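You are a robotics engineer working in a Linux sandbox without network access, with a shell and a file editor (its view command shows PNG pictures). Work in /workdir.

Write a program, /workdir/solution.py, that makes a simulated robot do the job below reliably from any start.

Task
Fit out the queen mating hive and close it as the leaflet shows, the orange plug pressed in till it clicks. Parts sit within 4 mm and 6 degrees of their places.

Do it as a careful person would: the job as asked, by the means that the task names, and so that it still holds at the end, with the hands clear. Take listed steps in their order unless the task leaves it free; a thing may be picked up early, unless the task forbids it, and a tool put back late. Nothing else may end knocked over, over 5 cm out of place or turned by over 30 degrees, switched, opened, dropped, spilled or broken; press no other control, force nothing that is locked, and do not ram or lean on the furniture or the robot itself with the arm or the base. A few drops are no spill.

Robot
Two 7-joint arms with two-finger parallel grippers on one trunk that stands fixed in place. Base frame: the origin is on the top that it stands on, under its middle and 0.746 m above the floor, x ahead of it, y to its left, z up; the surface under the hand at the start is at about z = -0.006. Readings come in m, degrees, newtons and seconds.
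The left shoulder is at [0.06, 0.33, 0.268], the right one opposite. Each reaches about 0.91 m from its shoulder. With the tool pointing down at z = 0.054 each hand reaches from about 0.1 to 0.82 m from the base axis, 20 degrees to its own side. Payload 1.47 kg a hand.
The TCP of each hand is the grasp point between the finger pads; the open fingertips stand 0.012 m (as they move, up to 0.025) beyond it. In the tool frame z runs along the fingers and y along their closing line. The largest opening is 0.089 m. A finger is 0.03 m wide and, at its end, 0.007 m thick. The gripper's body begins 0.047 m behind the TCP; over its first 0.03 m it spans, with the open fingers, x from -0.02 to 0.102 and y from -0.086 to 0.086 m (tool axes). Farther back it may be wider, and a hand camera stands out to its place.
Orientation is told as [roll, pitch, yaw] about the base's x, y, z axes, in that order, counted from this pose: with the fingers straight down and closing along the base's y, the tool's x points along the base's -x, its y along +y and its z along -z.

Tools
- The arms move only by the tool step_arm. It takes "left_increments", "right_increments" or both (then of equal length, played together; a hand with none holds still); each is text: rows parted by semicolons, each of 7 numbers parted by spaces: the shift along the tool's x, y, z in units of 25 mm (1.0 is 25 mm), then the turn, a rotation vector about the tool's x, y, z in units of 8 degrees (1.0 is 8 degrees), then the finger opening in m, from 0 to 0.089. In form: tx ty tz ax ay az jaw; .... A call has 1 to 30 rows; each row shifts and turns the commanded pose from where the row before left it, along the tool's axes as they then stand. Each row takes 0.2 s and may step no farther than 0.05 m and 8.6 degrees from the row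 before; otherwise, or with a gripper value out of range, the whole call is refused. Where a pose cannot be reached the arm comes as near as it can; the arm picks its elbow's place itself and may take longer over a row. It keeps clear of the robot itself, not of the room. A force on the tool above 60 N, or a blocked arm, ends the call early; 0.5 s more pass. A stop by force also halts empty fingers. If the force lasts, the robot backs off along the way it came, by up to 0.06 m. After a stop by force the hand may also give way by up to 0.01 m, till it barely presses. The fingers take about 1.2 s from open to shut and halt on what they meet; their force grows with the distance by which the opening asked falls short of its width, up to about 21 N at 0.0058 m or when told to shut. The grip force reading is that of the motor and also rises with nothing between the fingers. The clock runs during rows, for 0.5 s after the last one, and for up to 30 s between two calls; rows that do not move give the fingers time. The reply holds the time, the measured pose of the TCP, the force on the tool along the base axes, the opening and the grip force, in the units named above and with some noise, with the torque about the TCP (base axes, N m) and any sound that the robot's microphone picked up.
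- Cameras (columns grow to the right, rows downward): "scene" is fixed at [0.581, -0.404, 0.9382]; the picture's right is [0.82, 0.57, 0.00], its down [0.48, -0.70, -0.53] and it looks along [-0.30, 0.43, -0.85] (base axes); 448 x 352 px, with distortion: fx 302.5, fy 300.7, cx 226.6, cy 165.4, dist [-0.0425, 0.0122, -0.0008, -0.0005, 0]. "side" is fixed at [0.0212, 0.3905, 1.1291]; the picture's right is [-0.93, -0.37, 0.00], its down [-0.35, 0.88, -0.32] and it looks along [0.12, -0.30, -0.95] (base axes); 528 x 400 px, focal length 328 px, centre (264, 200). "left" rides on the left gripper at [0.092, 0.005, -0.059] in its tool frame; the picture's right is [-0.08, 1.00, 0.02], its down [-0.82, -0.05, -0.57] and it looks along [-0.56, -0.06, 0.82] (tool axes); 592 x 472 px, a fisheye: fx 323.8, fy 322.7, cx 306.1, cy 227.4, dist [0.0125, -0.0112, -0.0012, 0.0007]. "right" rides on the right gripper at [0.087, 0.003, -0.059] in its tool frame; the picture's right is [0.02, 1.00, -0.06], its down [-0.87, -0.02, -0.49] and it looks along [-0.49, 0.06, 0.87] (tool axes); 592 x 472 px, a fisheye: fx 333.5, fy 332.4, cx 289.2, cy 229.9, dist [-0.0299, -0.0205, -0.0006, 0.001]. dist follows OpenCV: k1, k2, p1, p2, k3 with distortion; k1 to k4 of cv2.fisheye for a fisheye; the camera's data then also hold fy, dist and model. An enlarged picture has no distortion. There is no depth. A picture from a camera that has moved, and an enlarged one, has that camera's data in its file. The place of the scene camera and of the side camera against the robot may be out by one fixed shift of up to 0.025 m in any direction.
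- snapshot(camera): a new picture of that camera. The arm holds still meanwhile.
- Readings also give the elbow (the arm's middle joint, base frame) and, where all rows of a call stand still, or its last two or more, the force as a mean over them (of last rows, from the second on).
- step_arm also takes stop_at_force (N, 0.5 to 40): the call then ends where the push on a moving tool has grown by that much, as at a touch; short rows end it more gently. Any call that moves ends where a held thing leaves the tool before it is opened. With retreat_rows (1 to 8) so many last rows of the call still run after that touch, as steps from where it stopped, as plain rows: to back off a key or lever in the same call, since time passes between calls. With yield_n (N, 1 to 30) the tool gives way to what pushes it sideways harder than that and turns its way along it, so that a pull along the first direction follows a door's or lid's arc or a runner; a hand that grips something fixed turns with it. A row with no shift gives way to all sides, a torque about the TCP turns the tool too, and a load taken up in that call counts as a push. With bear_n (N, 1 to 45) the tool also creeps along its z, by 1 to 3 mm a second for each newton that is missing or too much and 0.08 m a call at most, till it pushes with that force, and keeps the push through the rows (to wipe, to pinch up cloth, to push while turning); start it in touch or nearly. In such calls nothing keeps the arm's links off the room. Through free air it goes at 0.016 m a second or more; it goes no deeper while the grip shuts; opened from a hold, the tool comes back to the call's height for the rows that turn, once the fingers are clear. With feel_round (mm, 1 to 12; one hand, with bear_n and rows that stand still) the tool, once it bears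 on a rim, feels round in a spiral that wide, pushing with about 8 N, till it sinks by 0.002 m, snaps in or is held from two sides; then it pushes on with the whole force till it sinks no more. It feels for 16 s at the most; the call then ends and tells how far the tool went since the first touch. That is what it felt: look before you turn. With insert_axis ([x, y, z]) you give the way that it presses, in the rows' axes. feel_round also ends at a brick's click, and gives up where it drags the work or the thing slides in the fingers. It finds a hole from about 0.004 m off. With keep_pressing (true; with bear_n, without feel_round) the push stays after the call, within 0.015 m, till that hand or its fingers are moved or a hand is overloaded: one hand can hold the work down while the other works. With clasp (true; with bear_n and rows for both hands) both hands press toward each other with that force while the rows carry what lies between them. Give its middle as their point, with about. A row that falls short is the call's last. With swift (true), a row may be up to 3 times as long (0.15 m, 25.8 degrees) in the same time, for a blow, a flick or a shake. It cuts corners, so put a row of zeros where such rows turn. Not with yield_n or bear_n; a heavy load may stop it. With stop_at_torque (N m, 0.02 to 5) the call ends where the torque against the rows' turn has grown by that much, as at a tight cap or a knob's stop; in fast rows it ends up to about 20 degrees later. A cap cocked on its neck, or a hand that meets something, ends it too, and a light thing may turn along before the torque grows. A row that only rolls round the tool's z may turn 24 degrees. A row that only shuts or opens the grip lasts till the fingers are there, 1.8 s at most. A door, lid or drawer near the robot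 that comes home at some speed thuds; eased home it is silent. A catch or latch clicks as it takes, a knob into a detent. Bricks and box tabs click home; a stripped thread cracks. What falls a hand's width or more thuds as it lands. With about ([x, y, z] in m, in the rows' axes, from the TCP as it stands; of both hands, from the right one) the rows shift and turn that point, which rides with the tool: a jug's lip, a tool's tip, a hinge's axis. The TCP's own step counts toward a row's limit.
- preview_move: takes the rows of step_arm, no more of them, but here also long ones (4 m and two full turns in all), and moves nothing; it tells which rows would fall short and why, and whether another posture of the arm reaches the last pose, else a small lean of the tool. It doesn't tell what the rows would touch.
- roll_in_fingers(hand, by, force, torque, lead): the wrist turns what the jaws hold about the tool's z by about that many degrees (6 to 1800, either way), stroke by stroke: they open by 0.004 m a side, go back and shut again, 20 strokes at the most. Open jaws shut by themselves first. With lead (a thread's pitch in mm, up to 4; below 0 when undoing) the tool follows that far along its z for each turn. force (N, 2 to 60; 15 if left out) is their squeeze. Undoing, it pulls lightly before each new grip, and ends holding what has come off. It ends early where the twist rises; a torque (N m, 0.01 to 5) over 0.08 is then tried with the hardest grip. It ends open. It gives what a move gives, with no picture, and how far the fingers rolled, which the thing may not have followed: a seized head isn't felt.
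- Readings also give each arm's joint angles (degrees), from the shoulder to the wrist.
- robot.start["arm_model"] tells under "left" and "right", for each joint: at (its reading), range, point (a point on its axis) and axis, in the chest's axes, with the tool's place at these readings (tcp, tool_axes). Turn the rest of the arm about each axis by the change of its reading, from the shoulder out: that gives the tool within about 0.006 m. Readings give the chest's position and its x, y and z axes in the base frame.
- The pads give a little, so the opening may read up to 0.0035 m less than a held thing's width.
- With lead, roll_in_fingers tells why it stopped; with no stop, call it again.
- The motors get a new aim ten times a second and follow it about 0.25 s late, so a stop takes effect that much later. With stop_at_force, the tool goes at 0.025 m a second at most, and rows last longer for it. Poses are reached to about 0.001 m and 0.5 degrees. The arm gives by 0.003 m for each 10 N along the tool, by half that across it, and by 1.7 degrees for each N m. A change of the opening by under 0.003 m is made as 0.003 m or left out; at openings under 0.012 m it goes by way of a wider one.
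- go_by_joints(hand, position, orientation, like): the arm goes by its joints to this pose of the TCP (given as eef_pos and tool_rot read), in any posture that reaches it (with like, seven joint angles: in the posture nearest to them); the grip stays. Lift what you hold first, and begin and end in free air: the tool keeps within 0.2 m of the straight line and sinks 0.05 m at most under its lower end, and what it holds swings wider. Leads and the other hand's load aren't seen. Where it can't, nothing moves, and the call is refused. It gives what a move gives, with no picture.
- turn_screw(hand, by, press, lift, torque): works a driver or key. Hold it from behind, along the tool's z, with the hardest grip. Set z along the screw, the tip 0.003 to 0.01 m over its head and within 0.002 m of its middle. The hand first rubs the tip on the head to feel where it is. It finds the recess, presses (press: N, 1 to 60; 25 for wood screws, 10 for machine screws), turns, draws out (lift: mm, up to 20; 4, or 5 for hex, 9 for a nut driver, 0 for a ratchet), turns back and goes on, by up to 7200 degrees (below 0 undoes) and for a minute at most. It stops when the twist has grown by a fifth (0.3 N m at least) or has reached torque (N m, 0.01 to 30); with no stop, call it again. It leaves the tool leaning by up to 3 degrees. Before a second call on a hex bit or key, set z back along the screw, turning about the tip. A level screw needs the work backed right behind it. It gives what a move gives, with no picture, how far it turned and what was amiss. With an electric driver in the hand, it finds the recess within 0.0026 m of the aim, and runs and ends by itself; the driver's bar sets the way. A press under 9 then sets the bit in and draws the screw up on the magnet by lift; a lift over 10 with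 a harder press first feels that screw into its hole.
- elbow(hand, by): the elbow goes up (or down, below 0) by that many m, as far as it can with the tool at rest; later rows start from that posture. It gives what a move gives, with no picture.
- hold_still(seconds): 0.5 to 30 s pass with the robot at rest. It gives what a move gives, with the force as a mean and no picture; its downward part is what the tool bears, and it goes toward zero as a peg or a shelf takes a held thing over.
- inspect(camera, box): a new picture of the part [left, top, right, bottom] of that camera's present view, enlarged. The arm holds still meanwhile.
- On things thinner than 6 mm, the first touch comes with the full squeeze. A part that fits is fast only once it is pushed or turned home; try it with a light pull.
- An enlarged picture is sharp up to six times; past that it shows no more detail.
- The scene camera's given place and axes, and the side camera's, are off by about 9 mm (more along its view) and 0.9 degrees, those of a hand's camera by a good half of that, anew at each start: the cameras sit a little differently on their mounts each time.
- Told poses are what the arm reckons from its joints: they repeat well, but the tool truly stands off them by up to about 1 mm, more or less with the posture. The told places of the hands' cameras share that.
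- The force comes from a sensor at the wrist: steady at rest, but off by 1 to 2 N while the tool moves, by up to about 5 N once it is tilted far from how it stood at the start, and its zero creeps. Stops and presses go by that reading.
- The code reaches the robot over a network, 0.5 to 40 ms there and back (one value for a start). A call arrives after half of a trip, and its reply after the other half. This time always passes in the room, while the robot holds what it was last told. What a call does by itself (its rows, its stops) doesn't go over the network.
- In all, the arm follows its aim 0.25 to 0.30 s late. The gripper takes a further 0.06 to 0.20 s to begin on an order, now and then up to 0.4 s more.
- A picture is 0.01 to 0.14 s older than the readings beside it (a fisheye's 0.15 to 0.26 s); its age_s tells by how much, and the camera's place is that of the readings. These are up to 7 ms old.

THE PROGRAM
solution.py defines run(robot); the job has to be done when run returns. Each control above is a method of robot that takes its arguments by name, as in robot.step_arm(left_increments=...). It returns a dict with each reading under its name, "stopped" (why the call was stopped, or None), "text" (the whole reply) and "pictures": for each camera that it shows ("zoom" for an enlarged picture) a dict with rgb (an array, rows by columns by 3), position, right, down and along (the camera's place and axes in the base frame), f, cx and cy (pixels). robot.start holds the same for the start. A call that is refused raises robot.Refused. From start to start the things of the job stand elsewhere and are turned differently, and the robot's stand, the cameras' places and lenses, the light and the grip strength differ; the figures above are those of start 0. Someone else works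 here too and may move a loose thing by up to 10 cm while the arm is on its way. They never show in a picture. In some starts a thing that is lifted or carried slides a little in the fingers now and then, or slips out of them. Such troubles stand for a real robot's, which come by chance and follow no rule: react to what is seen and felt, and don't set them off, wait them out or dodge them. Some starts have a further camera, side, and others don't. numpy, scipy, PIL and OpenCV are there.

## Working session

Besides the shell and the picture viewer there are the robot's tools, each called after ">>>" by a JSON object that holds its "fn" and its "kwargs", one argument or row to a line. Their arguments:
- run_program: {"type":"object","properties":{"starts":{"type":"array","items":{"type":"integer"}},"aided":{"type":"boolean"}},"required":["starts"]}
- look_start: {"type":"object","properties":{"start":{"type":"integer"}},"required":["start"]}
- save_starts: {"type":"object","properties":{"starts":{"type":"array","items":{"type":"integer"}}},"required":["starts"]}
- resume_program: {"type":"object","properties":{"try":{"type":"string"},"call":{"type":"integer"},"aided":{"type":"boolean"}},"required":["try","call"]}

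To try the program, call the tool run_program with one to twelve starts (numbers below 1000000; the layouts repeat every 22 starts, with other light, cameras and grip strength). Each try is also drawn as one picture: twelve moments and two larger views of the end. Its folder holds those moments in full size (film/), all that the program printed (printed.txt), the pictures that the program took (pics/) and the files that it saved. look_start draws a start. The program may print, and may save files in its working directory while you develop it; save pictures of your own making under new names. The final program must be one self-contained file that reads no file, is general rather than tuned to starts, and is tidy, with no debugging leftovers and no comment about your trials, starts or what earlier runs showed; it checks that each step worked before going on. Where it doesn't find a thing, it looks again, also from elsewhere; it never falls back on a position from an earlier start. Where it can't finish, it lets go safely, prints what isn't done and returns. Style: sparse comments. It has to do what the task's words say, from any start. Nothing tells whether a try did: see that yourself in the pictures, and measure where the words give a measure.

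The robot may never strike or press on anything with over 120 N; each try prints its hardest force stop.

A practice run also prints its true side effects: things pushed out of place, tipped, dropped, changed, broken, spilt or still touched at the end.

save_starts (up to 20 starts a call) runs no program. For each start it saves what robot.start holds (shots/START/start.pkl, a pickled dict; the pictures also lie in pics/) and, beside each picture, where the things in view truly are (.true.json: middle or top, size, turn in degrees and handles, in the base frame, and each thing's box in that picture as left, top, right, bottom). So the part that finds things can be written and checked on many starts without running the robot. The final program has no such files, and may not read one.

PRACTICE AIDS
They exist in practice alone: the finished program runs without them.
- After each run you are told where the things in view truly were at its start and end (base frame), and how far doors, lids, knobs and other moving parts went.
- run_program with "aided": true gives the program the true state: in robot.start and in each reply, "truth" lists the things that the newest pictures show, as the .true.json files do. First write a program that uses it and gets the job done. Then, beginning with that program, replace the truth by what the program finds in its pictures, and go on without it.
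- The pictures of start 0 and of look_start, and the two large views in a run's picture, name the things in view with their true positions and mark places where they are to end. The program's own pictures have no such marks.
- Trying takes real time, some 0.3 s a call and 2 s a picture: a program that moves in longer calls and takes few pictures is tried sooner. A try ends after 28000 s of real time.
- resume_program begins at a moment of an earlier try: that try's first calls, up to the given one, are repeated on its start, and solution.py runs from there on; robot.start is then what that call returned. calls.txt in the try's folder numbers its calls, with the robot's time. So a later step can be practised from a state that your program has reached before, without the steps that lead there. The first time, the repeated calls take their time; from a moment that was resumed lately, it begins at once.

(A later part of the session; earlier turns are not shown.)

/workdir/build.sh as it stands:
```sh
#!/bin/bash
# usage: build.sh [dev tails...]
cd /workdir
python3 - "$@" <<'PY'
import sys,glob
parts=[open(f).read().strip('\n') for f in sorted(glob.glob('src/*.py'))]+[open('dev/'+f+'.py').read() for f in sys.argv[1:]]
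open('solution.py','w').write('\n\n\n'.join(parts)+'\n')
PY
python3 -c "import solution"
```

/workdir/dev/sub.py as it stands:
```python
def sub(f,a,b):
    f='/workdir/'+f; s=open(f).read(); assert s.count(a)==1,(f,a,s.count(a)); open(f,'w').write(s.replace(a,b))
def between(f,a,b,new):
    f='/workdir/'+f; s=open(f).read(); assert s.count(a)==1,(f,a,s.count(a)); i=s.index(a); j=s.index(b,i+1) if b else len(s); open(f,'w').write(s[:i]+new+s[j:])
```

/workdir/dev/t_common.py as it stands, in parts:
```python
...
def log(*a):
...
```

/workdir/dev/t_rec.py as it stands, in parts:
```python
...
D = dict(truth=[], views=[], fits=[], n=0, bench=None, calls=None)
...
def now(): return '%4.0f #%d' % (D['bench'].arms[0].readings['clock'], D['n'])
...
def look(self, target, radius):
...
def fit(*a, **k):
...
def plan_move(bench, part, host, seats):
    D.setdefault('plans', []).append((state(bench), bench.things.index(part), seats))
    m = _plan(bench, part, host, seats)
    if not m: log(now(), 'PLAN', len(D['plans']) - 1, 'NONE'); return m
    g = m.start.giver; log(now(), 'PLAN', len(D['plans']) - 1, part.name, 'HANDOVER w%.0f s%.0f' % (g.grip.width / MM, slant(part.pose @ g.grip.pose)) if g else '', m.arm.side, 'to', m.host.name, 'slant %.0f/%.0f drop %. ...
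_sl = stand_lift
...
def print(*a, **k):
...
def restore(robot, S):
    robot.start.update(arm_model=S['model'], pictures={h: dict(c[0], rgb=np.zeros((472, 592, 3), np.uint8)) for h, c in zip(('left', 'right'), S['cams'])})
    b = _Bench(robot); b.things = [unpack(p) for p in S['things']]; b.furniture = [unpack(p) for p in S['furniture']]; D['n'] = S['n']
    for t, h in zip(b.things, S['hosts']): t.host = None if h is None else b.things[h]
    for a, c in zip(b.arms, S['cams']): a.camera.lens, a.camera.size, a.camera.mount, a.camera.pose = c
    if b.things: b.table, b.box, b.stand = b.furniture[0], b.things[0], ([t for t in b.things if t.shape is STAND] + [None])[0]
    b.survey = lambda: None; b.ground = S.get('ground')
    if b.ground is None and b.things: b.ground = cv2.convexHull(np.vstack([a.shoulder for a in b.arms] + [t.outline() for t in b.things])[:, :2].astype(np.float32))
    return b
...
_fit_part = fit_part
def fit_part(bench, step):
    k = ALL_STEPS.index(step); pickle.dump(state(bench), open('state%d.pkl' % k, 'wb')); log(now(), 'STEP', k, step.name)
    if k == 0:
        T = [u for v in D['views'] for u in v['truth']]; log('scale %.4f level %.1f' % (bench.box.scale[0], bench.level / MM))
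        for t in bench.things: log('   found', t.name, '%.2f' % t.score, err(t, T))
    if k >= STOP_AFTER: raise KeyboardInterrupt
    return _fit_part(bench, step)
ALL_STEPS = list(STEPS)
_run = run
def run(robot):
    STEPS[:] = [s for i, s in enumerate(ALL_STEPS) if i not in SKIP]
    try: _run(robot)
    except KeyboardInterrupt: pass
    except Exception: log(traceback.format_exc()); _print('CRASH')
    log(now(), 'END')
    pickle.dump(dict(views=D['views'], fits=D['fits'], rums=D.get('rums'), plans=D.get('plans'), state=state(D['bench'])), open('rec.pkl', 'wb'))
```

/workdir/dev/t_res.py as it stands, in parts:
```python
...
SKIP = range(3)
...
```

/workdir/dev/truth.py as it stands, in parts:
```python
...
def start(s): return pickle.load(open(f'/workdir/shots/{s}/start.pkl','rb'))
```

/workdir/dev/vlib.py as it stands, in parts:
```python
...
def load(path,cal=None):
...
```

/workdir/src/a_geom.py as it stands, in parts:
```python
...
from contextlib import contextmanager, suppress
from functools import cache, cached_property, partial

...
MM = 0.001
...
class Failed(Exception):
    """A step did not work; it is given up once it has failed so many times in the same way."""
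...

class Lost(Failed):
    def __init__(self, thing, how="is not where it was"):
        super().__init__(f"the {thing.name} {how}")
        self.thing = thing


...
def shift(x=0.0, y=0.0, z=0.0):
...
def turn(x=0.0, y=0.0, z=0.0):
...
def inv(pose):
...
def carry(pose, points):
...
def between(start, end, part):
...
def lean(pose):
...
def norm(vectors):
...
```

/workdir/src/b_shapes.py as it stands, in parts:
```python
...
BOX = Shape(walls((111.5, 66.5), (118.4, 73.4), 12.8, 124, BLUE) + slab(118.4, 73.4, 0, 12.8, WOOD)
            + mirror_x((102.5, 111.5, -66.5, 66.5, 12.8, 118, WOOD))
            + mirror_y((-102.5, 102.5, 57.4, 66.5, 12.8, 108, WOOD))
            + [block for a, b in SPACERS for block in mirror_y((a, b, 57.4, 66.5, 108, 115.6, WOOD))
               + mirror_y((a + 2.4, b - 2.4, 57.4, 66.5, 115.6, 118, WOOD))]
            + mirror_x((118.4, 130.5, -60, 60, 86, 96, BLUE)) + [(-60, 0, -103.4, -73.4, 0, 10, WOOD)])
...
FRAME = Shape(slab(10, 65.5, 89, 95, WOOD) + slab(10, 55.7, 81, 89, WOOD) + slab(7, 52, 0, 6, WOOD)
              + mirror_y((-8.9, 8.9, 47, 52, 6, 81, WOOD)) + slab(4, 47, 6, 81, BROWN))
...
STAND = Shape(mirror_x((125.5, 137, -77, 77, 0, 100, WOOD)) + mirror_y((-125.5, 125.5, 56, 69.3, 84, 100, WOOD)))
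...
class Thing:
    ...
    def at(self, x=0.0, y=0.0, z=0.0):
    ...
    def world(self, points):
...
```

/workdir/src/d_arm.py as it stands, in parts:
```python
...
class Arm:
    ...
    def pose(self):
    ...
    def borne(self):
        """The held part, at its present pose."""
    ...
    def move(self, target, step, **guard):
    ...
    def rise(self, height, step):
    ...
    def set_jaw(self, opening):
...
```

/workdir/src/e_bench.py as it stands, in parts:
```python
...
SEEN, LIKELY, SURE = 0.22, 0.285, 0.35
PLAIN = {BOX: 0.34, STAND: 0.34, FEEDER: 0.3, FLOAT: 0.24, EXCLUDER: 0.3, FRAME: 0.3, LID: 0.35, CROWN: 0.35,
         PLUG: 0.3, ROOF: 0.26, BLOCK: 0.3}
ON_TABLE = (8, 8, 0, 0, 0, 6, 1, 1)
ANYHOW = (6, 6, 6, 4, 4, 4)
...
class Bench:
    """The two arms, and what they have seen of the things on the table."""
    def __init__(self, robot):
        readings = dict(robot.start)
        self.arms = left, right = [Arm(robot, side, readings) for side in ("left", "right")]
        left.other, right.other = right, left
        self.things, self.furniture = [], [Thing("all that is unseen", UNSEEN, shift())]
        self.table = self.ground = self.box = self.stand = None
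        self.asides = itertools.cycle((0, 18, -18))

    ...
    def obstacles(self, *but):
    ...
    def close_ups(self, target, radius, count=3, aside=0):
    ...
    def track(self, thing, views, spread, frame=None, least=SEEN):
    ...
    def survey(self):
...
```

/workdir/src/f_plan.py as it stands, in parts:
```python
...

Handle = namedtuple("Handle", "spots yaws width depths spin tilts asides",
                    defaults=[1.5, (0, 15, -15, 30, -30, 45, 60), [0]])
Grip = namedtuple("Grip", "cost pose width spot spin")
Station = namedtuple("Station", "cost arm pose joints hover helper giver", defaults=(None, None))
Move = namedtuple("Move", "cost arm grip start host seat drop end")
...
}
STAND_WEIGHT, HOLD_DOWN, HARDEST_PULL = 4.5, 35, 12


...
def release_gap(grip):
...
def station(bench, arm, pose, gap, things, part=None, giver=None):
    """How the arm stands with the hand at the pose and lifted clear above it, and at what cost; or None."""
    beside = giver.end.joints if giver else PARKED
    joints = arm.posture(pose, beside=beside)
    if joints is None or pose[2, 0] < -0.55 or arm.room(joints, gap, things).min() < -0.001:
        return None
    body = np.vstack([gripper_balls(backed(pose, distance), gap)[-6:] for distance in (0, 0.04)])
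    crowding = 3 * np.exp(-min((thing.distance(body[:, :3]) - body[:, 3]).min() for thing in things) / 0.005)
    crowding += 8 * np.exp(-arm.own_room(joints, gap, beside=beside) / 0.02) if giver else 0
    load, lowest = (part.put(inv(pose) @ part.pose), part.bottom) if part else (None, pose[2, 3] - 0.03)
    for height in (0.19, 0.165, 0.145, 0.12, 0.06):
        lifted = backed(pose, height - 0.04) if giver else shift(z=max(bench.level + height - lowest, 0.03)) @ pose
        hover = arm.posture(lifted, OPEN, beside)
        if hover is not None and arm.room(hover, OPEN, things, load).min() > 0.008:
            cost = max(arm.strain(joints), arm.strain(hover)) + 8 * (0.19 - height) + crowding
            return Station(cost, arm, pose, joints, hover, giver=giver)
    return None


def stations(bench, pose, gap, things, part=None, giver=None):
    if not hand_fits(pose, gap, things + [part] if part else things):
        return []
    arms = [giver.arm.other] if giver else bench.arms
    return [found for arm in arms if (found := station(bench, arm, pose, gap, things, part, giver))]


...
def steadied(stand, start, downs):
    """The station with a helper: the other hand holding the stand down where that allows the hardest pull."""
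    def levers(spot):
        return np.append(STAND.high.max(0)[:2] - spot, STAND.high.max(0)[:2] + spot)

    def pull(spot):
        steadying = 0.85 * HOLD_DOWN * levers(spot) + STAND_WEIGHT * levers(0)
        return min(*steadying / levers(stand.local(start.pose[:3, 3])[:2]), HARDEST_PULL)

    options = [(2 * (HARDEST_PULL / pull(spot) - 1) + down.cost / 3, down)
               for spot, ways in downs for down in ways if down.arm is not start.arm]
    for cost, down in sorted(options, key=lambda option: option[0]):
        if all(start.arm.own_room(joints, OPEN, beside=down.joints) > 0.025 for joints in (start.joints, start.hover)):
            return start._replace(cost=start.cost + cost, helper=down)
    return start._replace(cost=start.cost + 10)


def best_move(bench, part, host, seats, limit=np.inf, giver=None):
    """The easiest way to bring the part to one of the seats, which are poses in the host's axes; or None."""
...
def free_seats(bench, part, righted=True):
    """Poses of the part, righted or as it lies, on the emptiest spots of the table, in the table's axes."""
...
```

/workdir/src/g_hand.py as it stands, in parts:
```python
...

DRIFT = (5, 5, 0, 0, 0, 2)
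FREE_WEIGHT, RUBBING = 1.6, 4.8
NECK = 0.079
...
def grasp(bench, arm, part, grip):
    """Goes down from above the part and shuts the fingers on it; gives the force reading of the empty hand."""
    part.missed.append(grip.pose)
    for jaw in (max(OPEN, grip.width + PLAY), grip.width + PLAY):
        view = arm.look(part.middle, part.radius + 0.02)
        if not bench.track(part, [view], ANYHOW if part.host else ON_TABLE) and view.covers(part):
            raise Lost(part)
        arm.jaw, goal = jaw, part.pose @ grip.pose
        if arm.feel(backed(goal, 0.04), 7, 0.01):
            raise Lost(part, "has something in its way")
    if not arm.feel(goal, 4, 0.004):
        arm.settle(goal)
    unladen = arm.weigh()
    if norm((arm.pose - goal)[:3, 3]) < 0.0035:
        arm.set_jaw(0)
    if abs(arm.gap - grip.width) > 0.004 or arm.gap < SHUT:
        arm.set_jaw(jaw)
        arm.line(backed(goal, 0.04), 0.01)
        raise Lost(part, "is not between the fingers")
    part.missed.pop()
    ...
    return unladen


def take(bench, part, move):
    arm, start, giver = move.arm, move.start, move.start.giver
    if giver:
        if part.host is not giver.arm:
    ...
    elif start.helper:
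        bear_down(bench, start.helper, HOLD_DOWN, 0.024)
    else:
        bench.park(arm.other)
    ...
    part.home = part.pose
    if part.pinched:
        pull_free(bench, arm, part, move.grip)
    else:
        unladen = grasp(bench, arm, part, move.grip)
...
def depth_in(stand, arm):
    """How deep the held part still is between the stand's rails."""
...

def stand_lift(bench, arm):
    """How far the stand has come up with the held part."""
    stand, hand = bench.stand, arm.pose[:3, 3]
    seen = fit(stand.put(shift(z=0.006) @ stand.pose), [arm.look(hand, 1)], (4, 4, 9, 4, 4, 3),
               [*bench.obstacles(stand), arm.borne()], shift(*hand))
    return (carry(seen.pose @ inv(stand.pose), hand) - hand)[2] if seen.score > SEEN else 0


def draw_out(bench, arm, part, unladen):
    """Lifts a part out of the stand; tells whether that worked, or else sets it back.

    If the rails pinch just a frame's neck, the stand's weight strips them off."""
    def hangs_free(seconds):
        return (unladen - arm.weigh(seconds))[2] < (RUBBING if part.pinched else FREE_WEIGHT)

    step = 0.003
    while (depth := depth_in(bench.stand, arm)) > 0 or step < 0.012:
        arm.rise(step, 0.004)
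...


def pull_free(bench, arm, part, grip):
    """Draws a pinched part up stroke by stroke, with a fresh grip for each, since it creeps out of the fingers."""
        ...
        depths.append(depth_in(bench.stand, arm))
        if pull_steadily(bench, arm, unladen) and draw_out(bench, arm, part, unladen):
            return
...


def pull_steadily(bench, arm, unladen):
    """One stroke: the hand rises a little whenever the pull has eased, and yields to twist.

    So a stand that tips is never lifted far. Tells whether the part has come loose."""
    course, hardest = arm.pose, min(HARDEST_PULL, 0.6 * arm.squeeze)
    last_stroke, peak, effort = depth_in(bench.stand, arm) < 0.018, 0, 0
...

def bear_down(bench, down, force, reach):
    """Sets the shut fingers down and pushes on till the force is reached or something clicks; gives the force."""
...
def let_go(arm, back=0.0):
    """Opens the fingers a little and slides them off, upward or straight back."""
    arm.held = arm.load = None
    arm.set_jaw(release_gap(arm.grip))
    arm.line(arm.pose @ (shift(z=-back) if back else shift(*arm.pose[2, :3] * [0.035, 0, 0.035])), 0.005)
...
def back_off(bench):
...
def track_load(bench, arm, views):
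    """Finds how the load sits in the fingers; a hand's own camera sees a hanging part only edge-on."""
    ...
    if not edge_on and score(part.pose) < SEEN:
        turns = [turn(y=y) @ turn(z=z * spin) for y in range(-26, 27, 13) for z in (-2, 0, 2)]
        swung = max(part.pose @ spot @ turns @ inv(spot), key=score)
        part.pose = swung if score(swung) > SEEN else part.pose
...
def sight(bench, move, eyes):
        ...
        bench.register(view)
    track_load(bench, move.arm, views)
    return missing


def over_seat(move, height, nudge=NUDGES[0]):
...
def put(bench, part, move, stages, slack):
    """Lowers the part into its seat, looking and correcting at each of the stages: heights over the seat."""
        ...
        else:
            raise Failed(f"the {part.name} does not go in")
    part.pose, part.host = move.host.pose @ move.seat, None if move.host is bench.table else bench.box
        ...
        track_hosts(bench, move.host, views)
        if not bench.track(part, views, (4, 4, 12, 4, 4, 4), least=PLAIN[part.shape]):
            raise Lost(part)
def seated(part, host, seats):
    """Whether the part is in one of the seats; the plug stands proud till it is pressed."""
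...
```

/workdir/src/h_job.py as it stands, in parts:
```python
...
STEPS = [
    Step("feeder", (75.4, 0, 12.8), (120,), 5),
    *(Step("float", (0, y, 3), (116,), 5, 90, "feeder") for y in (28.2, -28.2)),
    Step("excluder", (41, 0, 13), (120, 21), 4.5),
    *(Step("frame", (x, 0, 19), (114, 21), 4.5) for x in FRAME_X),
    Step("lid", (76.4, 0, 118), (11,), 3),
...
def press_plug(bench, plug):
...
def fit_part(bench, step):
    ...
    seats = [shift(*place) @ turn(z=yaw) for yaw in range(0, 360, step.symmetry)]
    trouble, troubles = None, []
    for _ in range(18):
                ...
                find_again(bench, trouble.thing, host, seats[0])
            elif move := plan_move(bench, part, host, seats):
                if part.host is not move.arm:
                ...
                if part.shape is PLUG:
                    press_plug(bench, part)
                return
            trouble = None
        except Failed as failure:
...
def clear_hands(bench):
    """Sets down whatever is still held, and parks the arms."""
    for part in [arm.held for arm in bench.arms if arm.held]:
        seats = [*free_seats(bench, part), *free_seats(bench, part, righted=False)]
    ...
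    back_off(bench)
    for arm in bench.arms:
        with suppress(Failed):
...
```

```bash
cd /workdir/dev && cat > /tmp/ed.py <<'EOF'
from sub import *
sub('src/a_geom.py','from functools import cache, cached_property, partial','from functools import cache, cached_property')
sub('src/a_geom.py','''class Lost(Failed):''','''class Blocked(Failed):
    """Something keeps a part out of its seat."""


class Lost(Failed):''')
# lever limit
sub('src/f_plan.py','''STAND_WEIGHT, HOLD_DOWN, HARDEST_PULL = 4.5, 35, 12
''','')
sub('src/f_plan.py','''Handle = namedtuple(''','''STAND_WEIGHT, HOLD_DOWN, HARDEST_PULL = 3.5, 35, 12

Handle = namedtuple(''')
sub('src/f_plan.py','''"cost arm pose joints hover helper giver", defaults=(None, None))''','''"cost arm pose joints hover giver helper pull", defaults=(None, None, HARDEST_PULL))''')
sub('src/f_plan.py','''return Station(cost, arm, pose, joints, hover, giver=giver)''','''return Station(cost, arm, pose, joints, hover, giver)''')
sub('src/f_plan.py','''    arms = [giver.arm.other] if giver else bench.arms
''','''    arms = [giver.arm.other] if giver else [arm for arm in bench.arms if not arm.load]
''')
sub('src/f_plan.py','0.85 * HOLD_DOWN','0.7 * HOLD_DOWN')
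sub('src/f_plan.py','''down.cost / 3, down)
''','''down.cost / 3, down, pull(spot))
''')
sub('src/f_plan.py','''    for cost, down in sorted(options''','''    for cost, down, allowed in sorted(options''')
sub('src/f_plan.py','''helper=down)''','''helper=down, pull=allowed)''')
sub('src/g_hand.py','''    arm, start, giver = move.arm, move.start, move.start.giver
''','''    arm, start, giver, hardest = move.arm, move.start, move.start.giver, move.start.pull
''')
sub('src/g_hand.py','''        bear_down(bench, start.helper, HOLD_DOWN, 0.024)
''','''        hardest *= np.clip(bear_down(bench, start.helper, HOLD_DOWN, 0.024) / HOLD_DOWN, 0.5, 1)
''')
sub('src/g_hand.py','''        pull_free(bench, arm, part, move.grip)
''','''        pull_free(bench, arm, part, move.grip, hardest)
''')
sub('src/g_hand.py','''def pull_free(bench, arm, part, grip):''','''def pull_free(bench, arm, part, grip, hardest):''')
sub('src/g_hand.py','''        if pull_steadily(bench, arm, unladen) and''','''        if pull_steadily(bench, arm, unladen, hardest) and''')
sub('src/g_hand.py','''def pull_steadily(bench, arm, unladen):''','''def pull_steadily(bench, arm, unladen, hardest):''')
sub('src/g_hand.py','''arm.pose, min(HARDEST_PULL, 0.6 * arm.squeeze)''','''arm.pose, np.clip(hardest, 3, 0.6 * arm.squeeze)''')
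# re-grasp and stand
sub('src/g_hand.py','''    part.missed.append(grip.pose)
''','''    part.missed.append(grip.pose)
    spread = UP_OR_DOWN if part.pinched else ANYHOW if part.host else ON_TABLE
''')
sub('src/g_hand.py','''[view], ANYHOW if part.host else ON_TABLE) and''','''[view], spread) and''')
sub('src/g_hand.py','''DRIFT = (5, 5, 0, 0, 0, 2)
''','''DRIFT, UP_OR_DOWN = (5, 5, 0, 0, 0, 2), (5, 5, 12, 4, 4, 4)
''')
sub('src/g_hand.py','''views, (4, 4, 12, 4, 4, 4), least''','''views, UP_OR_DOWN, least''')
between('src/g_hand.py','def stand_lift(','def draw_out(','''def stand_lift(bench, arm):
    """How far the stand has come up with the held part."""
    stand, hand = bench.stand, arm.pose[:3, 3]
    views = [arm.look(hand, 1)]
    seen = fit(stand.put(shift(z=0.006) @ stand.pose), views, (12, 12, 9, 4, 4, 4),
               [*bench.obstacles(stand), arm.borne()], shift(*hand))
    lift = (carry(seen.pose @ inv(stand.pose), hand) - hand)[2] if seen.score > SEEN else 0
    if lift < 0.005:
        bench.track(stand, views, (12, 12, 0, 0, 0, 4), shift(*hand), PLAIN[STAND])
    return lift


''')
sub('src/g_hand.py','''    arm.held = arm.load = None
    arm.set_jaw(release_gap(arm.grip))''','''    arm.held = arm.load = None
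    arm.set_jaw(release_gap(arm.grip))''')
between('src/g_hand.py','''    step = 0.003
    while (depth''','def pull_free(','''    step, too_high = 0.003, 0
    while not too_high and ((depth := depth_in(bench.stand, arm)) > 0 or step < 0.012):
        arm.rise(step, 0.004)
        if hangs_free(0.5):
            step = min(2 * step, 0.024)
            if step == 0.012 and (lift := stand_lift(bench, arm)) > 0.005:
                too_high = lift
        elif not (part.shape is FRAME and depth > NECK * part.scale[2] and any(hangs_free(10) for _ in range(30))):
            too_high = step
    if too_high:
        arm.rise(-too_high, 0.002)
        arm.borne()
    return not too_high


''')
# swung loads
sub('src/g_hand.py','''        turns = [turn(y=y) @ turn(z=z * spin) for y in range(-26, 27, 13) for z in (-2, 0, 2)]
''','''        rolls = (-2 * spin, 0, 2 * spin) if spin > 5 else [0]
        turns = [turn(y=swing) @ turn(z=roll) for swing in range(-52, 53, 13) for roll in rolls]
''')
sub('src/g_hand.py','''    track_load(bench, move.arm, views)
    return missing''','''    track_load(bench, move.arm, views)
    if lean(move.grip.pose @ move.arm.load.pose) > 18:
        raise Failed(f"the {move.arm.held.name} has swung round in the fingers")
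    return missing''')
sub('src/g_hand.py','''raise Failed(f"the {part.name} does not go in")''','''raise Blocked(f"the {part.name} does not go in")''')
# re-seating
sub('src/e_bench.py','''        self.asides = itertools''','''        self.fitted, self.asides = {}, itertools''')
between('src/h_job.py','def fit_part(','    trouble, troubles','''def seats_for(bench, step):
    host = next(thing for thing in bench.things if thing.name == step.host)
    return host, [inv(host.pose) @ host.at(*step.place) @ turn(z=yaw) for yaw in range(0, 360, step.symmetry)]


def refit_knocked(bench):
    """Looks over the box, and puts back what has been knocked out of its seat."""
    views = bench.close_ups(bench.box.world((0, 0, 110)), 0.17)
    bench.track(bench.box, views, DRIFT, least=PLAIN[BOX])
    for part, step in list(bench.fitted.items()):
        seen = bench.track(part, views, (12, 6, 6, 2, 2, 6), part.at(z=part.shape.height), PLAIN[part.shape])
        if seen and not seated(part, *seats_for(bench, step)) and best_move(bench, part, *seats_for(bench, step)):
            fit_part(bench, part, bench.fitted.pop(part))


def fit_part(bench, part, step):
    host, seats = seats_for(bench, step)
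    stages, slack = (np.multiply(value, host.scale[0] * MM) for value in (step.stages, step.slack))
''')
sub('src/h_job.py','''            elif move := plan_move(''','''            elif isinstance(trouble, Blocked):
                refit_knocked(bench)
            elif move := plan_move(''')
sub('src/h_job.py','''                    press_plug(bench, part)
                return''','''                    press_plug(bench, part)
                bench.fitted[part] = step
                return''')
between('src/h_job.py','def run(robot):',None,'''def run(robot):
    bench = Bench(robot)
    try:
        bench.survey()
        for step in STEPS:
            part = next(thing for thing in bench.things if thing.name == step.name and thing not in bench.fitted)
            fit_part(bench, part, step)
    except Failed as trouble:
        undone = [step.name for step in STEPS if step not in bench.fitted.values()]
        print(f"Stopped: {trouble}. Not done: {', '.join(undone)}.")
    clear_hands(bench)
''')
sub('dev/t_rec.py','''def fit_part(bench, step):''','''def fit_part(bench, part, step):''')
sub('dev/t_rec.py','''_fit_part(bench, step)''','''_fit_part(bench, part, step)''')
sub('dev/t_rec.py','''    b.survey = lambda: None;''','''    for i in SKIP:
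        st = ALL_STEPS[i]; h, ss = seats_for(b, st); b.fitted[min((t for t in b.things if t.name == st.name), key=lambda t: norm((h.pose @ ss[0] - t.pose)[:3, 3]))] = st
    b.survey = lambda: None;''')
sub('dev/t_rec.py',"""'at %s slant %.0f' % (""","""'pull %.1f at %s slant %.0f' % (m.start.pull, """)
EOF
PYTHONPATH=. python3 /tmp/ed.py && cd .. && ./build.sh t_common t_rec && cat dev/o_pull.py dev/res.py dev/r25.py && dev/e.sh 031_start194 0 99999 | tail -60 | cut -c1-110
```

```text
from o_plan import *
for s in [int(a) for a in sys.argv[1:]] or (0,1,3,5,6,8,11,12,13,14,16,18,21):
    B=bench_of(s); t0=time.time()
    for st in ALL_STEPS[:4]:
        part=[t for t in B.things if t.name==NAMES[st.name] and t.host is not B.box][0]; seats=[shift(*np.array(st.place)*B.box.scale*MM)@turn(z=a) for a in (0,180)]
        if st.name!='excluder': part.pose=B.box.pose@seats[0]; part.host=B.box
    part.pinched=True; m=solution._plan(B,part,B.box,seats); h=m.start.helper
    builtins.print(s,m.arm.side,'slant %.0f y %.0f drop %.0f cost %.1f pull %.1f'%(slant(m.start.pose),m.grip.spot[1,3]/MM,m.drop/MM,m.cost,m.start.pull),h and (fmt(B.stand.local(h.pose[:3,3]),0),round(slant(h.pose)),'%.1f'%h.cost),'%.0fs'%(time.time()-t0))
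import sys,pickle,zlib,base64,subprocess
# res.py run step [stop_after] [tails...]: builds a solution that resumes before this step
run,k=sys.argv[1],int(sys.argv[2]); raw=open(f'/workdir/runs/{run}/state{k}.pkl','rb').read()
open('/workdir/dev/t_res.py','w').write('RESUME = %r\nSKIP = range(%d)\nSTOP_AFTER = %s\n'%(base64.b64encode(zlib.compress(raw)),k,sys.argv[3]))
subprocess.run(['/workdir/build.sh','t_common','t_rec','t_res',*sys.argv[4:]])
n=pickle.loads(raw)['n']; t=[l for l in open(f'/workdir/runs/{run}/out.txt') if f'STEP {k} ' in l][0]
print(t.strip()); print(*open(f'/workdir/runs/{run}/calls.txt').read().split('\n')[n-2:n+1],sep=' | ')
from rlib import *
import collections
solution.log=lambda *a:None
def plan_case(a):
    run,k=a.split(':'); r=Rec(sorted(glob.glob('/workdir/runs/0*_start'+run))[-1].split('/')[-1] if '_' not in run else run); S,idx,seats=r.R['plans'][int(k)]
    B=restore(Fake(dict(r.R['views'][0]['rd'])),S); D['bench']=B; part=B.things[idx]; host=B.box if part.shape is not PLUG else [t for t in B.things if t.shape is CROWN][0]
    return B,part,host,seats
if __name__=='__main__':
  for a in sys.argv[1:]:
    B,part,host,seats=plan_case(a); things=B.obstacles(part); G=[g for g in grips(part) if slant(part.pose@g.pose)<70]; why=collections.Counter(); t0=time.process_time()
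    for g in G:
        p=part.pose@g.pose; bad=[t.name for t in [part]+things if not hand_fits(p,g.width+PLAY,[t])]
        why[bad[0] if bad else 'w%d/%d/%d'%(round(g.width/MM),slant(p),slant(g.pose)) if stations(B,p,g.width+PLAY,things,part) else 'arm']+=1
    try: m=solution._plan(B,part,host,seats); d='%s%s w%d c%.1f'%(m.arm.side[0],'*%d'%lean(m.seat) if m.host is B.table else 'H' if m.start.giver else '',(m.start.giver or m).grip.width/MM,m.cost)
    except AttributeError: d='NONE '+str([(round(slant(p.pose)),fmt(w/MM,0)) for p,w in itertools.islice(drags(B,part),1)])
    print(a,part.name,fmt(part.middle/MM,0),'axis',fmt(part.pose[:3,2]),d,'%.0fs'%(time.process_time()-t0),dict(why.most_common(9)))
#1136 128 crown board held .43 d [.0 .1 -.4] [0 .0 0] err [-.5 .1 -.4] y0.1 t0/0 
#1162 129 box .50 d [-.2 .1 0] [.0 0 .0] err [-.9 .1 -.7] y0.2 t0/0 
#1162 130 crown board held .39 d [.6 -.1 -.3] [-2.2 -.3 -.7] err [-.6 .4 -.8] y0.4 t2/2 
#1187 131 box .50 d [.2 -.1 .0] [0 0 0] err [-.7 .0 -.7] y0.1 t0/0 
#1187 132 crown board held .42 d [.2 .0 .1] [-.1 .0 -.2] err [-.1 1.1 -.8] y-.1 t0/1 
#1207 SAY crown board: the crown board does not go in
#1209 PLAN 13 crown board left to box slant 2/2 drop 0 cost .0 
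#1213 133 box .58 d [-.2 .2 0] [.0 .0 0] err [-.9 .2 -.7] y0.1 t0/0 
#1213 134 crown board held .41 d [.0 .1 .6] [.4 -.4 -.2] err [.0 .5 -1.1] y0.0 t1/0 
#1217 135 box .48 d [.1 -.1 .0] [.0 .0 .0] err [-.8 .1 -.7] y0.1 t0/0 
#1217 136 crown board held .44 d [.2 -.1 .2] [.1 .0 .0] err [-.3 .0 -.9] y0.0 t0/0 
#1243 137 box .50 d [-.1 -.1 .0] [0 0 .0] err [-.8 0 -.7] y0.2 t0/0 
#1243 138 crown board held .41 d [-.7 .1 1.4] [-.1 0 .7] err [.0 .5 0] y-.3 t0/0 
#1268 139 box .50 d [.1 .1 .0] [0 .0 0] err [-.7 .1 -.7] y0.1 t0/0 
#1268 140 crown board held .42 d [.2 -.1 .4] [.2 .2 -.4] err [.0 .4 -.5] y-.3 t1/0 
#1289 SAY crown board: the crown board does not go in
#1291 PLAN 14 crown board left to box slant 2/2 drop 0 cost .0 
#1295 141 box .56 d [0 .0 .0] [.0 .0 0] err [-.7 .1 -.7] y0.1 t0/0 
#1295 142 crown board held .40 d [.4 .1 -.3] [.3 .0 -.1] err [.3 .6 -.3] y-.1 t0/0 
#1299 143 box .49 d [-.3 .2 0] [0 0 0] err [-1.0 .2 -.7] y0.1 t0/0 
#1299 144 crown board held .37 d [-2.3 -.1 .3] [-.1 -.3 .0] err [-1.5 .6 -1.1] y-.1 t1/1 
#1324 145 box .51 d [.3 -.3 .0] [0 .0 0] err [-.7 -.1 -.7] y0.1 t0/0 
#1324 146 crown board held .42 d [2.4 -.1 -.2] [-.1 .5 -.4] err [-.2 .8 0] y-.2 t1/1 
#1347 147 box .49 d [-.1 .1 .0] [0 0 0] err [-.8 .0 -.7] y0.1 t0/0 
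#1347 148 crown board held .42 d [.9 .0 .1] [0 0 -1.1] err [.1 .2 .1] y0.3 t0/0 
#1368 SAY crown board: the crown board does not go in
#1370 PLAN 15 crown board left to box slant 2/2 drop 0 cost .0 
#1374 149 box .57 d [-.4 .1 .0] [.0 .0 0] err [-1.2 .1 -.7] y0.1 t0/0 
#1374 150 crown board held .41 d [-.5 0 .2] [.2 .2 .2] err [-.2 .8 -.9] y0.1 t0/0 
#1378 151 box .49 d [.4 -.3 .0] [0 0 .0] err [-.8 -.2 -.7] y0.1 t0/0 
#1378 152 crown board held .43 d [.4 0 -.5] [.0 -.1 0] err [.3 .0 -.5] y0.1 t0/1 
#1402 153 box .50 d [.2 0 .0] [0 0 0] err [-.6 -.2 -.7] y0.1 t0/0 
#1402 154 crown board held .43 d [.0 0 .6] [0 .3 -.2] err [.6 0 -.4] y-.3 t1/1 
#1425 155 box .49 d [-.1 .0 .0] [0 0 0] err [-.7 -.2 -.7] y0.1 t0/0 
#1425 156 crown board held .43 d [.1 -.1 -.2] [-.1 .1 0] err [-.2 .7 -.3] y0.3 t0/0 
#1444 SAY crown board: the crown board does not go in
#1446 PLAN 16 crown board left to box slant 2/2 drop 0 cost .0 
#1450 157 box .56 d [-.1 .2 .0] [.0 .0 0] err [-.7 0 -.7] y0.1 t0/0 
#1450 158 crown board held .42 d [-.5 .1 .3] [.3 0 .3] err [-.1 .0 -1.2] y0.2 t0/0 
#1454 159 box .52 d [.0 -.2 .0] [0 0 .0] err [-.7 -.2 -.7] y0.1 t0/0 
#1454 160 crown board held .43 d [.2 -.1 -.3] [0 0 0] err [.4 .2 -.7] y0.1 t0/0 
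#1480 161 box .47 d [-.2 .2 .0] [0 0 .0] err [-.9 0 -.7] y0.1 t0/0 
#1480 162 crown board held .42 d [-.2 0 0] [-.4 .2 -.4] err [-.6 1.0 -.4] y-.1 t0/1 
#1505 163 box .50 d [.1 -.1 .0] [0 0 0] err [-.8 -.1 -.7] y0.1 t0/0 
#1505 164 crown board held .41 d [.7 .3 .1] [.1 .0 -.6] err [.2 .3 -.8] y0.4 t0/0 
#1526 SAY crown board: the crown board does not go in
#1528 PLAN 17 crown board left to box slant 2/2 drop 0 cost .0 
#1532 165 box .57 d [-.3 -.1 .0] [.0 .0 0] err [-1.1 -.2 -.7] y0.1 t0/0 
#1532 166 crown board held .40 d [.5 -.2 -.2] [.1 -.1 -.6] err [.0 .4 -.6] y0.2 t0/0 
#1536 167 box .50 d [.2 -.1 .0] [0 0 .0] err [-.9 -.3 -.7] y0.1 t0/0 
#1536 168 crown board held .43 d [.3 0 -.2] [.1 -.1 0] err [-.6 .5 -.8] y0.3 t0/0 
#1559 169 box .50 d [.2 0 .0] [0 0 0] err [-.7 -.3 -.7] y0.1 t0/0 
#1559 170 crown board held .43 d [.8 .2 .5] [.1 -.1 -1.0] err [-.3 .7 -.9] y0.2 t0/0 
#1583 171 box .52 d [0 .0 .0] [0 0 .0] err [-.7 -.3 -.7] y0.1 t0/0 
#1583 172 crown board held .40 d [1.0 -.3 0] [-.1 .1 -.8] err [-.4 .4 -.8] y-.2 t0/0 
#1604 SAY crown board: the crown board does not go in
#1606 SAY Stopped: the crown board could not be put in its place. Not done: crown board, plug, roof.
#1610 173 crown board held .12 d [-4.5 -.2 2.0] [.1 -3.2 4.4] err [-12.8 -9.2 36.2] y10.3 t4/38 NOT SEEN
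#1614 174 crown board held .46 d [2.6 .4 -6.1] [-.4 2.9 -2.6] err [-.3 .6 -.4] y0.3 t3/3 
#1626 END
```

```bash
cd /workdir/dev && cat > /tmp/ed.py <<'EOF'
from sub import *
sub('src/h_job.py','[inv(host.pose) @ host.at(*step.place) @ turn','[shift(*host.scale * MM * step.place) @ turn')
sub('src/h_job.py','''            fit_part(bench, part, bench.fitted.pop(part))
''','''            fit_part(bench, part, bench.fitted.pop(part))
            return
''')
sub('src/h_job.py','in list(bench.fitted.items())','in bench.fitted.items()')
between('src/h_job.py','''    for part in [arm.held for''','    for arm in bench.arms:','''    for arm in 3 * bench.arms:
        back_off(bench)
        if part := arm.held:
            seats = [*free_seats(bench, part), *free_seats(bench, part, righted=False)]
            if move := best_move(bench, part, bench.table, seats):
                with suppress(Failed):
                    put(bench, part, move, [0.01], 0.01)
    back_off(bench)
''')
EOF
PYTHONPATH=. python3 /tmp/ed.py
cat > t_sab.py <<'EOF'
LIMIT = 2300
_put = put
def put(bench, part, move, stages, slack):
    if part.name in ('lid', 'feeder') and move.host is bench.box and not D.get('sab' + part.name):
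        D['sab' + part.name] = 1; _put(bench, part, move._replace(seat=shift(x=-0.009) @ move.seat), stages, slack); D['fool'] = True; log(now(), 'SABOTAGED')
    else: _put(bench, part, move, stages, slack)
_seated = seated
def seated(*a): return D.pop('fool', False) or _seated(*a)
EOF
cd .. && ./build.sh t_common t_rec && cd dev && timeout 500 python3 o_pull.py 2>&1 | tail -14; cd .. && ./build.sh t_common t_rec t_sab
```

```text
0 right slant 15 y -31 drop 5 cost 1.9 pull 12.0 ('[26 -65 131]', 20, '0.6') 9s
1 left slant 15 y -32 drop 6 cost 3.6 pull 12.0 ('[30 -68 127]', 55, '2.0') 10s
3 right slant 0 y 32 drop 6 cost 11.6 pull 12.0 None 8s
5 left slant 0 y 31 drop 6 cost 2.0 pull 12.0 ('[28 60 129]', 20, '0.6') 13s
6 left slant 30 y 32 drop 5 cost 5.8 pull 6.2 ('[75 -65 130]', 20, '0.8') 8s
8 right slant 15 y 0 drop 9 cost 11.6 pull 12.0 None 8s
11 left slant 15 y 30 drop 5 cost 1.8 pull 12.0 ('[28 65 129]', 20, '0.5') 12s
12 left slant 15 y -30 drop 5 cost 1.9 pull 12.0 ('[27 -65 130]', 20, '0.7') 10s
13 left slant 0 y 32 drop 6 cost 2.3 pull 12.0 ('[-20 70 124]', 70, '1.9') 10s
14 right slant 0 y 31 drop 6 cost 2.0 pull 12.0 ('[21 -67 129]', 40, '1.1') 9s
16 left slant 0 y -32 drop 6 cost 1.8 pull 12.0 ('[27 -65 129]', 20, '0.6') 8s
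18 right slant 15 y 31 drop 6 cost 3.0 pull 9.5 ('[-138 -49 128]', 55, '2.0') 10s
21 left slant 15 y -31 drop 6 cost 2.7 pull 12.0 ('[31 -65 130]', 40, '1.3') 9s
```

>>> {"fn": "run_program", "kwargs": {
  "starts": [200,202,205],
  "aided": true
}}

```text
start 200: the program ran to its end; ended at 2125 s after 1269 calls; force stops 0; side effects: none; picture: runs/032_start200/film.png
truly, at the start (base frame, m): blue hive box middle [0.342, 0.028, 0.059], turned -94.0 degrees; comb frame middle [0.541, 0.396, 0.063], turned -148.0 degrees; comb frame middle [0.589, 0.409, 0.063], turned -165.0 degrees; comb frame middle [0.636, 0.422, 0.063], turned 19.0 degrees; comb frame middle [0.684, 0.435, 0.063], turned -165.0 degrees; wire queen excluder middle [0.477, 0.381, 0.06], turned -170.0 degrees; white syrup feeder middle [0.221, -0.201, 0.049], turned 8.0 degrees; cork float middle [0.537, 0.063, 0.045], turned -150.0 degrees; cork float middle [0.181, -0.075, 0.045], turned -63.0 degrees; crown board middle [0.231, 0.334, 0.014], turned -8.0 degrees; narrow feeder lid middle [0.124, 0.147, 0.014], turned -8.0 degrees; hive roof middle [0.454, -0.3, 0.039], turned -106.0 degrees; orange queen cell plug middle [0.195, 0.04, 0.008], turned 100.0 degrees; plug block middle [0.241, 0.192, 0.019], turned 83.0 degrees; frame stand middle [0.588, 0.409, 0.05], turned 15.0 degrees
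truly, at the end (base frame, m): blue hive box middle [0.342, 0.029, 0.059], turned -93.0 degrees; comb frame middle [0.36, 0.108, 0.064], turned -93.0 degrees; comb frame middle [0.354, 0.012, 0.064], turned -93.0 degrees; comb frame middle [0.358, 0.077, 0.064], turned 87.0 degrees; white syrup feeder middle [0.354, -0.042, 0.06], turned -94.0 degrees; cork float middle [0.328, -0.04, 0.061], turned 85.0 degrees; cork float middle [0.38, -0.042, 0.061], turned 176.0 degrees; crown board middle [0.358, 0.062, 0.126], turned 87.0 degrees; narrow feeder lid middle [0.352, -0.044, 0.126], turned 87.0 degrees; hive roof middle [0.356, 0.028, 0.133], turned 87.0 degrees; orange queen cell plug middle [0.358, 0.062, 0.114], turned 97.0 degrees

start 202: the program ran to its end; ended at 1336 s after 940 calls; force stops 0; side effects: none; picture: runs/032_start202/film.png
truly, at the start (base frame, m): blue hive box middle [0.312, 0.045, 0.055], turned -92.0 degrees; comb frame middle [0.393, -0.205, 0.053], turned 85.0 degrees; comb frame middle [0.389, -0.255, 0.053], turned -80.0 degrees; comb frame middle [0.385, -0.305, 0.053], turned 85.0 degrees; comb frame middle [0.381, -0.356, 0.053], turned -84.0 degrees; wire queen excluder middle [0.397, -0.158, 0.051], turned -95.0 degrees; white syrup feeder middle [0.182, -0.45, 0.045], turned -2.0 degrees; cork float middle [0.291, -0.474, 0.041], turned -83.0 degrees; cork float middle [0.152, -0.106, 0.041], turned 87.0 degrees; crown board middle [0.249, 0.378, 0.01], turned -12.0 degrees; narrow feeder lid middle [0.13, 0.066, 0.01], turned 29.0 degrees; hive roof middle [0.466, 0.37, 0.035], turned -92.0 degrees; orange queen cell plug middle [0.461, 0.019, 0.006], turned 42.0 degrees; frame stand middle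 [0.389, -0.254, 0.044], turned -95.0 degrees; leaflet middle [0.62, -0.1, 0.136], turned -99.0 degrees; plug block middle [0.261, 0.232, 0.012], turned -121.0 degrees
truly, at the end (base frame, m): blue hive box middle [0.312, 0.044, 0.055], turned -92.0 degrees; comb frame middle [0.328, 0.094, 0.06], turned -93.0 degrees; comb frame middle [0.331, 0.126, 0.06], turned -92.0 degrees; comb frame middle [0.327, 0.029, 0.06], turned 88.0 degrees; comb frame middle [0.327, 0.06, 0.06], turned 88.0 degrees; wire queen excluder middle [0.325, 0.004, 0.057], turned 88.0 degrees; white syrup feeder middle [0.326, -0.027, 0.056], turned 88.0 degrees; cork float middle [0.353, -0.028, 0.058], turned 88.0 degrees; cork float middle [0.298, -0.026, 0.058], turned 178.0 degrees; crown board middle [0.327, 0.075, 0.123], turned 88.0 degrees; narrow feeder lid middle [0.323, -0.031, 0.123], turned -93.0 degrees; hive roof middle [0.327, 0.043, 0.131], turned 87.0 degrees

start 205: the program ran to its end; ended at 1686 s after 956 calls; force stops 0; side effects: none; picture: runs/032_start205/film.png
truly, at the start (base frame, m): blue hive box middle [0.369, -0.037, 0.049], turned -97.0 degrees; comb frame middle [0.42, -0.329, 0.049], turned -63.0 degrees; comb frame middle [0.44, -0.384, 0.049], turned -73.0 degrees; comb frame middle [0.455, -0.43, 0.049], turned -68.0 degrees; comb frame middle [0.471, -0.481, 0.049], turned -64.0 degrees; wire queen excluder middle [0.404, -0.284, 0.046], turned -71.0 degrees; white syrup feeder middle [0.141, -0.111, 0.039], turned -153.0 degrees; cork float middle [0.258, -0.396, 0.035], turned 43.0 degrees; cork float middle [0.133, -0.515, 0.035], turned 40.0 degrees; crown board middle [0.253, 0.36, 0.004], turned 11.0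 degrees; narrow feeder lid middle [0.403, 0.165, 0.004], turned -91.0 degrees; hive roof middle [0.519, 0.326, 0.029], turned 76.0 degrees; orange queen cell plug middle [0.532, 0.055, 0.001], turned 133.0 degrees; plug block middle [0.28, 0.13, 0.009], turned -48.0 degrees; frame stand middle [0.436, -0.376, 0.039], turned -71.0 degrees; leaflet middle [0.716, -0.036, 0.13], turned -95.0 degrees
truly, at the end (base frame, m): blue hive box middle [0.369, -0.037, 0.049], turned -97.0 degrees; comb frame middle [0.381, -0.053, 0.054], turned 83.0 degrees; comb frame middle [0.394, 0.041, 0.054], turned -97.0 degrees; comb frame middle [0.39, 0.009, 0.054], turned -97.0 degrees; comb frame middle [0.386, -0.022, 0.054], turned -97.0 degrees; wire queen excluder middle [0.378, -0.077, 0.051], turned -98.0 degrees; white syrup feeder middle [0.374, -0.107, 0.05], turned 82.0 degrees; cork float middle [0.349, -0.105, 0.051], turned 172.0 degrees; cork float middle [0.4, -0.113, 0.051], turned 83.0 degrees; crown board middle [0.387, -0.007, 0.115], turned -97.0 degrees; narrow feeder lid middle [0.374, -0.109, 0.115], turned 83.0 degrees; hive roof middle [0.384, -0.038, 0.123], turned -97.0 degrees
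```

```bash
cd /workdir; for s in 200 202 205; do echo == $s; grep -E "SAY|SABOT|STEP|RUMM|Trace|END" runs/032_start$s/out.txt | cut -c1-90 | tr '\n' ';' | sed 's/  */ /g; s/STEP //g'; echo; done
```

```text
== 200
 402 #235 0 feeder; 450 #264 SABOTAGED; 450 #264 1 float; 521 #310 2 float; 582 #344 3 excluder; 622 #374 SAY excluder: the excluder slipped out of the fingers; 646 #392 RUMMAGE excluder True views 81-85 top 0.51 [-3.1 1.9 0.9] y-28.5 t87/89 at [546 ; 691 #400 SAY excluder: the excluder cannot be gripped where it lay; 721 #419 RUMMAGE excluder True views 86-90 top 0.52 [-2.9 0.6 0.6] y7.9 t87/89 at [531 76; 774 #432 SAY excluder: the excluder is not between the fingers; 808 #454 RUMMAGE excluder True views 93-97 top 0.55 [-2.9 0.7 -0.4] y-17.7 t87/89 at [531; 854 #462 SAY excluder: the excluder is not where it was; 884 #483 RUMMAGE excluder True views 100-104 top 0.50 [-3.0 1.0 0.6] y-6.2 t86/89 at [531;1079 #612 4 frame;1148 #662 5 frame;1214 #712 6 frame;1280 #762 7 frame;1348 #812 8 lid;1400 #846 SABOTAGED;1400 #846 9 crown board;1510 #939 SAY crown board: the crown board does not go in;1529 #952 8 lid;1587 #999 SAY crown board: the crown board is not where it was;1610 #1018 RUMMAGE crown board True views 171-175 top 0.32 [-1.9 -0.0 -0.5] y0.1 t2/3 at [;1705 #1062 RUMMAGE crown board False views 184-188 top 0.00 [-1.5 1.7 -4.3] y0.0 t0/3 at [;1752 #1078 RUMMAGE crown board False views 189-193 top 0.15 [-303.0 -616.8 -50.2] y-3.6 t1;1803 #1096 RUMMAGE crown board False views 194-198 top 0.00 [-1.5 1.7 -4.3] y0.0 t0/3 at [;1855 #1114 RUMMAGE crown board True views 199-203 top 0.29 [-1.9 0.5 -0.7] y0.1 t2/3 at [3;1903 #1129 RUMMAGE crown board False views 204-208 top 0.15 [381.1 388.6 -118.6] y2.0 t1/3;1973 #1164 10 plug;2046 #1210 11 roof;2125 #1269 END;
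== 202
 185 #98 0 feeder; 238 #131 SABOTAGED; 238 #131 1 float; 286 #158 2 float; 341 #191 3 excluder; 544 #363 SAY excluder: the excluder does not go in; 609 #402 4 frame; 676 #450 5 frame; 743 #499 6 frame; 808 #546 7 frame; 879 #596 8 lid; 922 #625 SABOTAGED; 922 #625 9 crown board;1075 #752 SAY crown board: the crown board does not go in;1093 #765 8 lid;1147 #809 10 plug;1261 #881 11 roof;1336 #940 END;
== 205
 186 #93 0 feeder; 242 #124 SABOTAGED; 242 #124 1 float; 300 #159 2 float; 348 #188 3 excluder; 470 #288 SAY excluder: the excluder does not go in; 489 #301 0 feeder; 569 #352 4 frame; 634 #398 5 frame; 970 #441 SAY frame: the frame is pinched in the stand;1097 #526 6 frame;1162 #571 7 frame;1226 #616 8 lid;1270 #647 SABOTAGED;1270 #647 9 crown board;1420 #767 SAY crown board: the crown board does not go in;1440 #782 8 lid;1500 #832 10 plug;1610 #898 11 roof;1686 #956 END;
```

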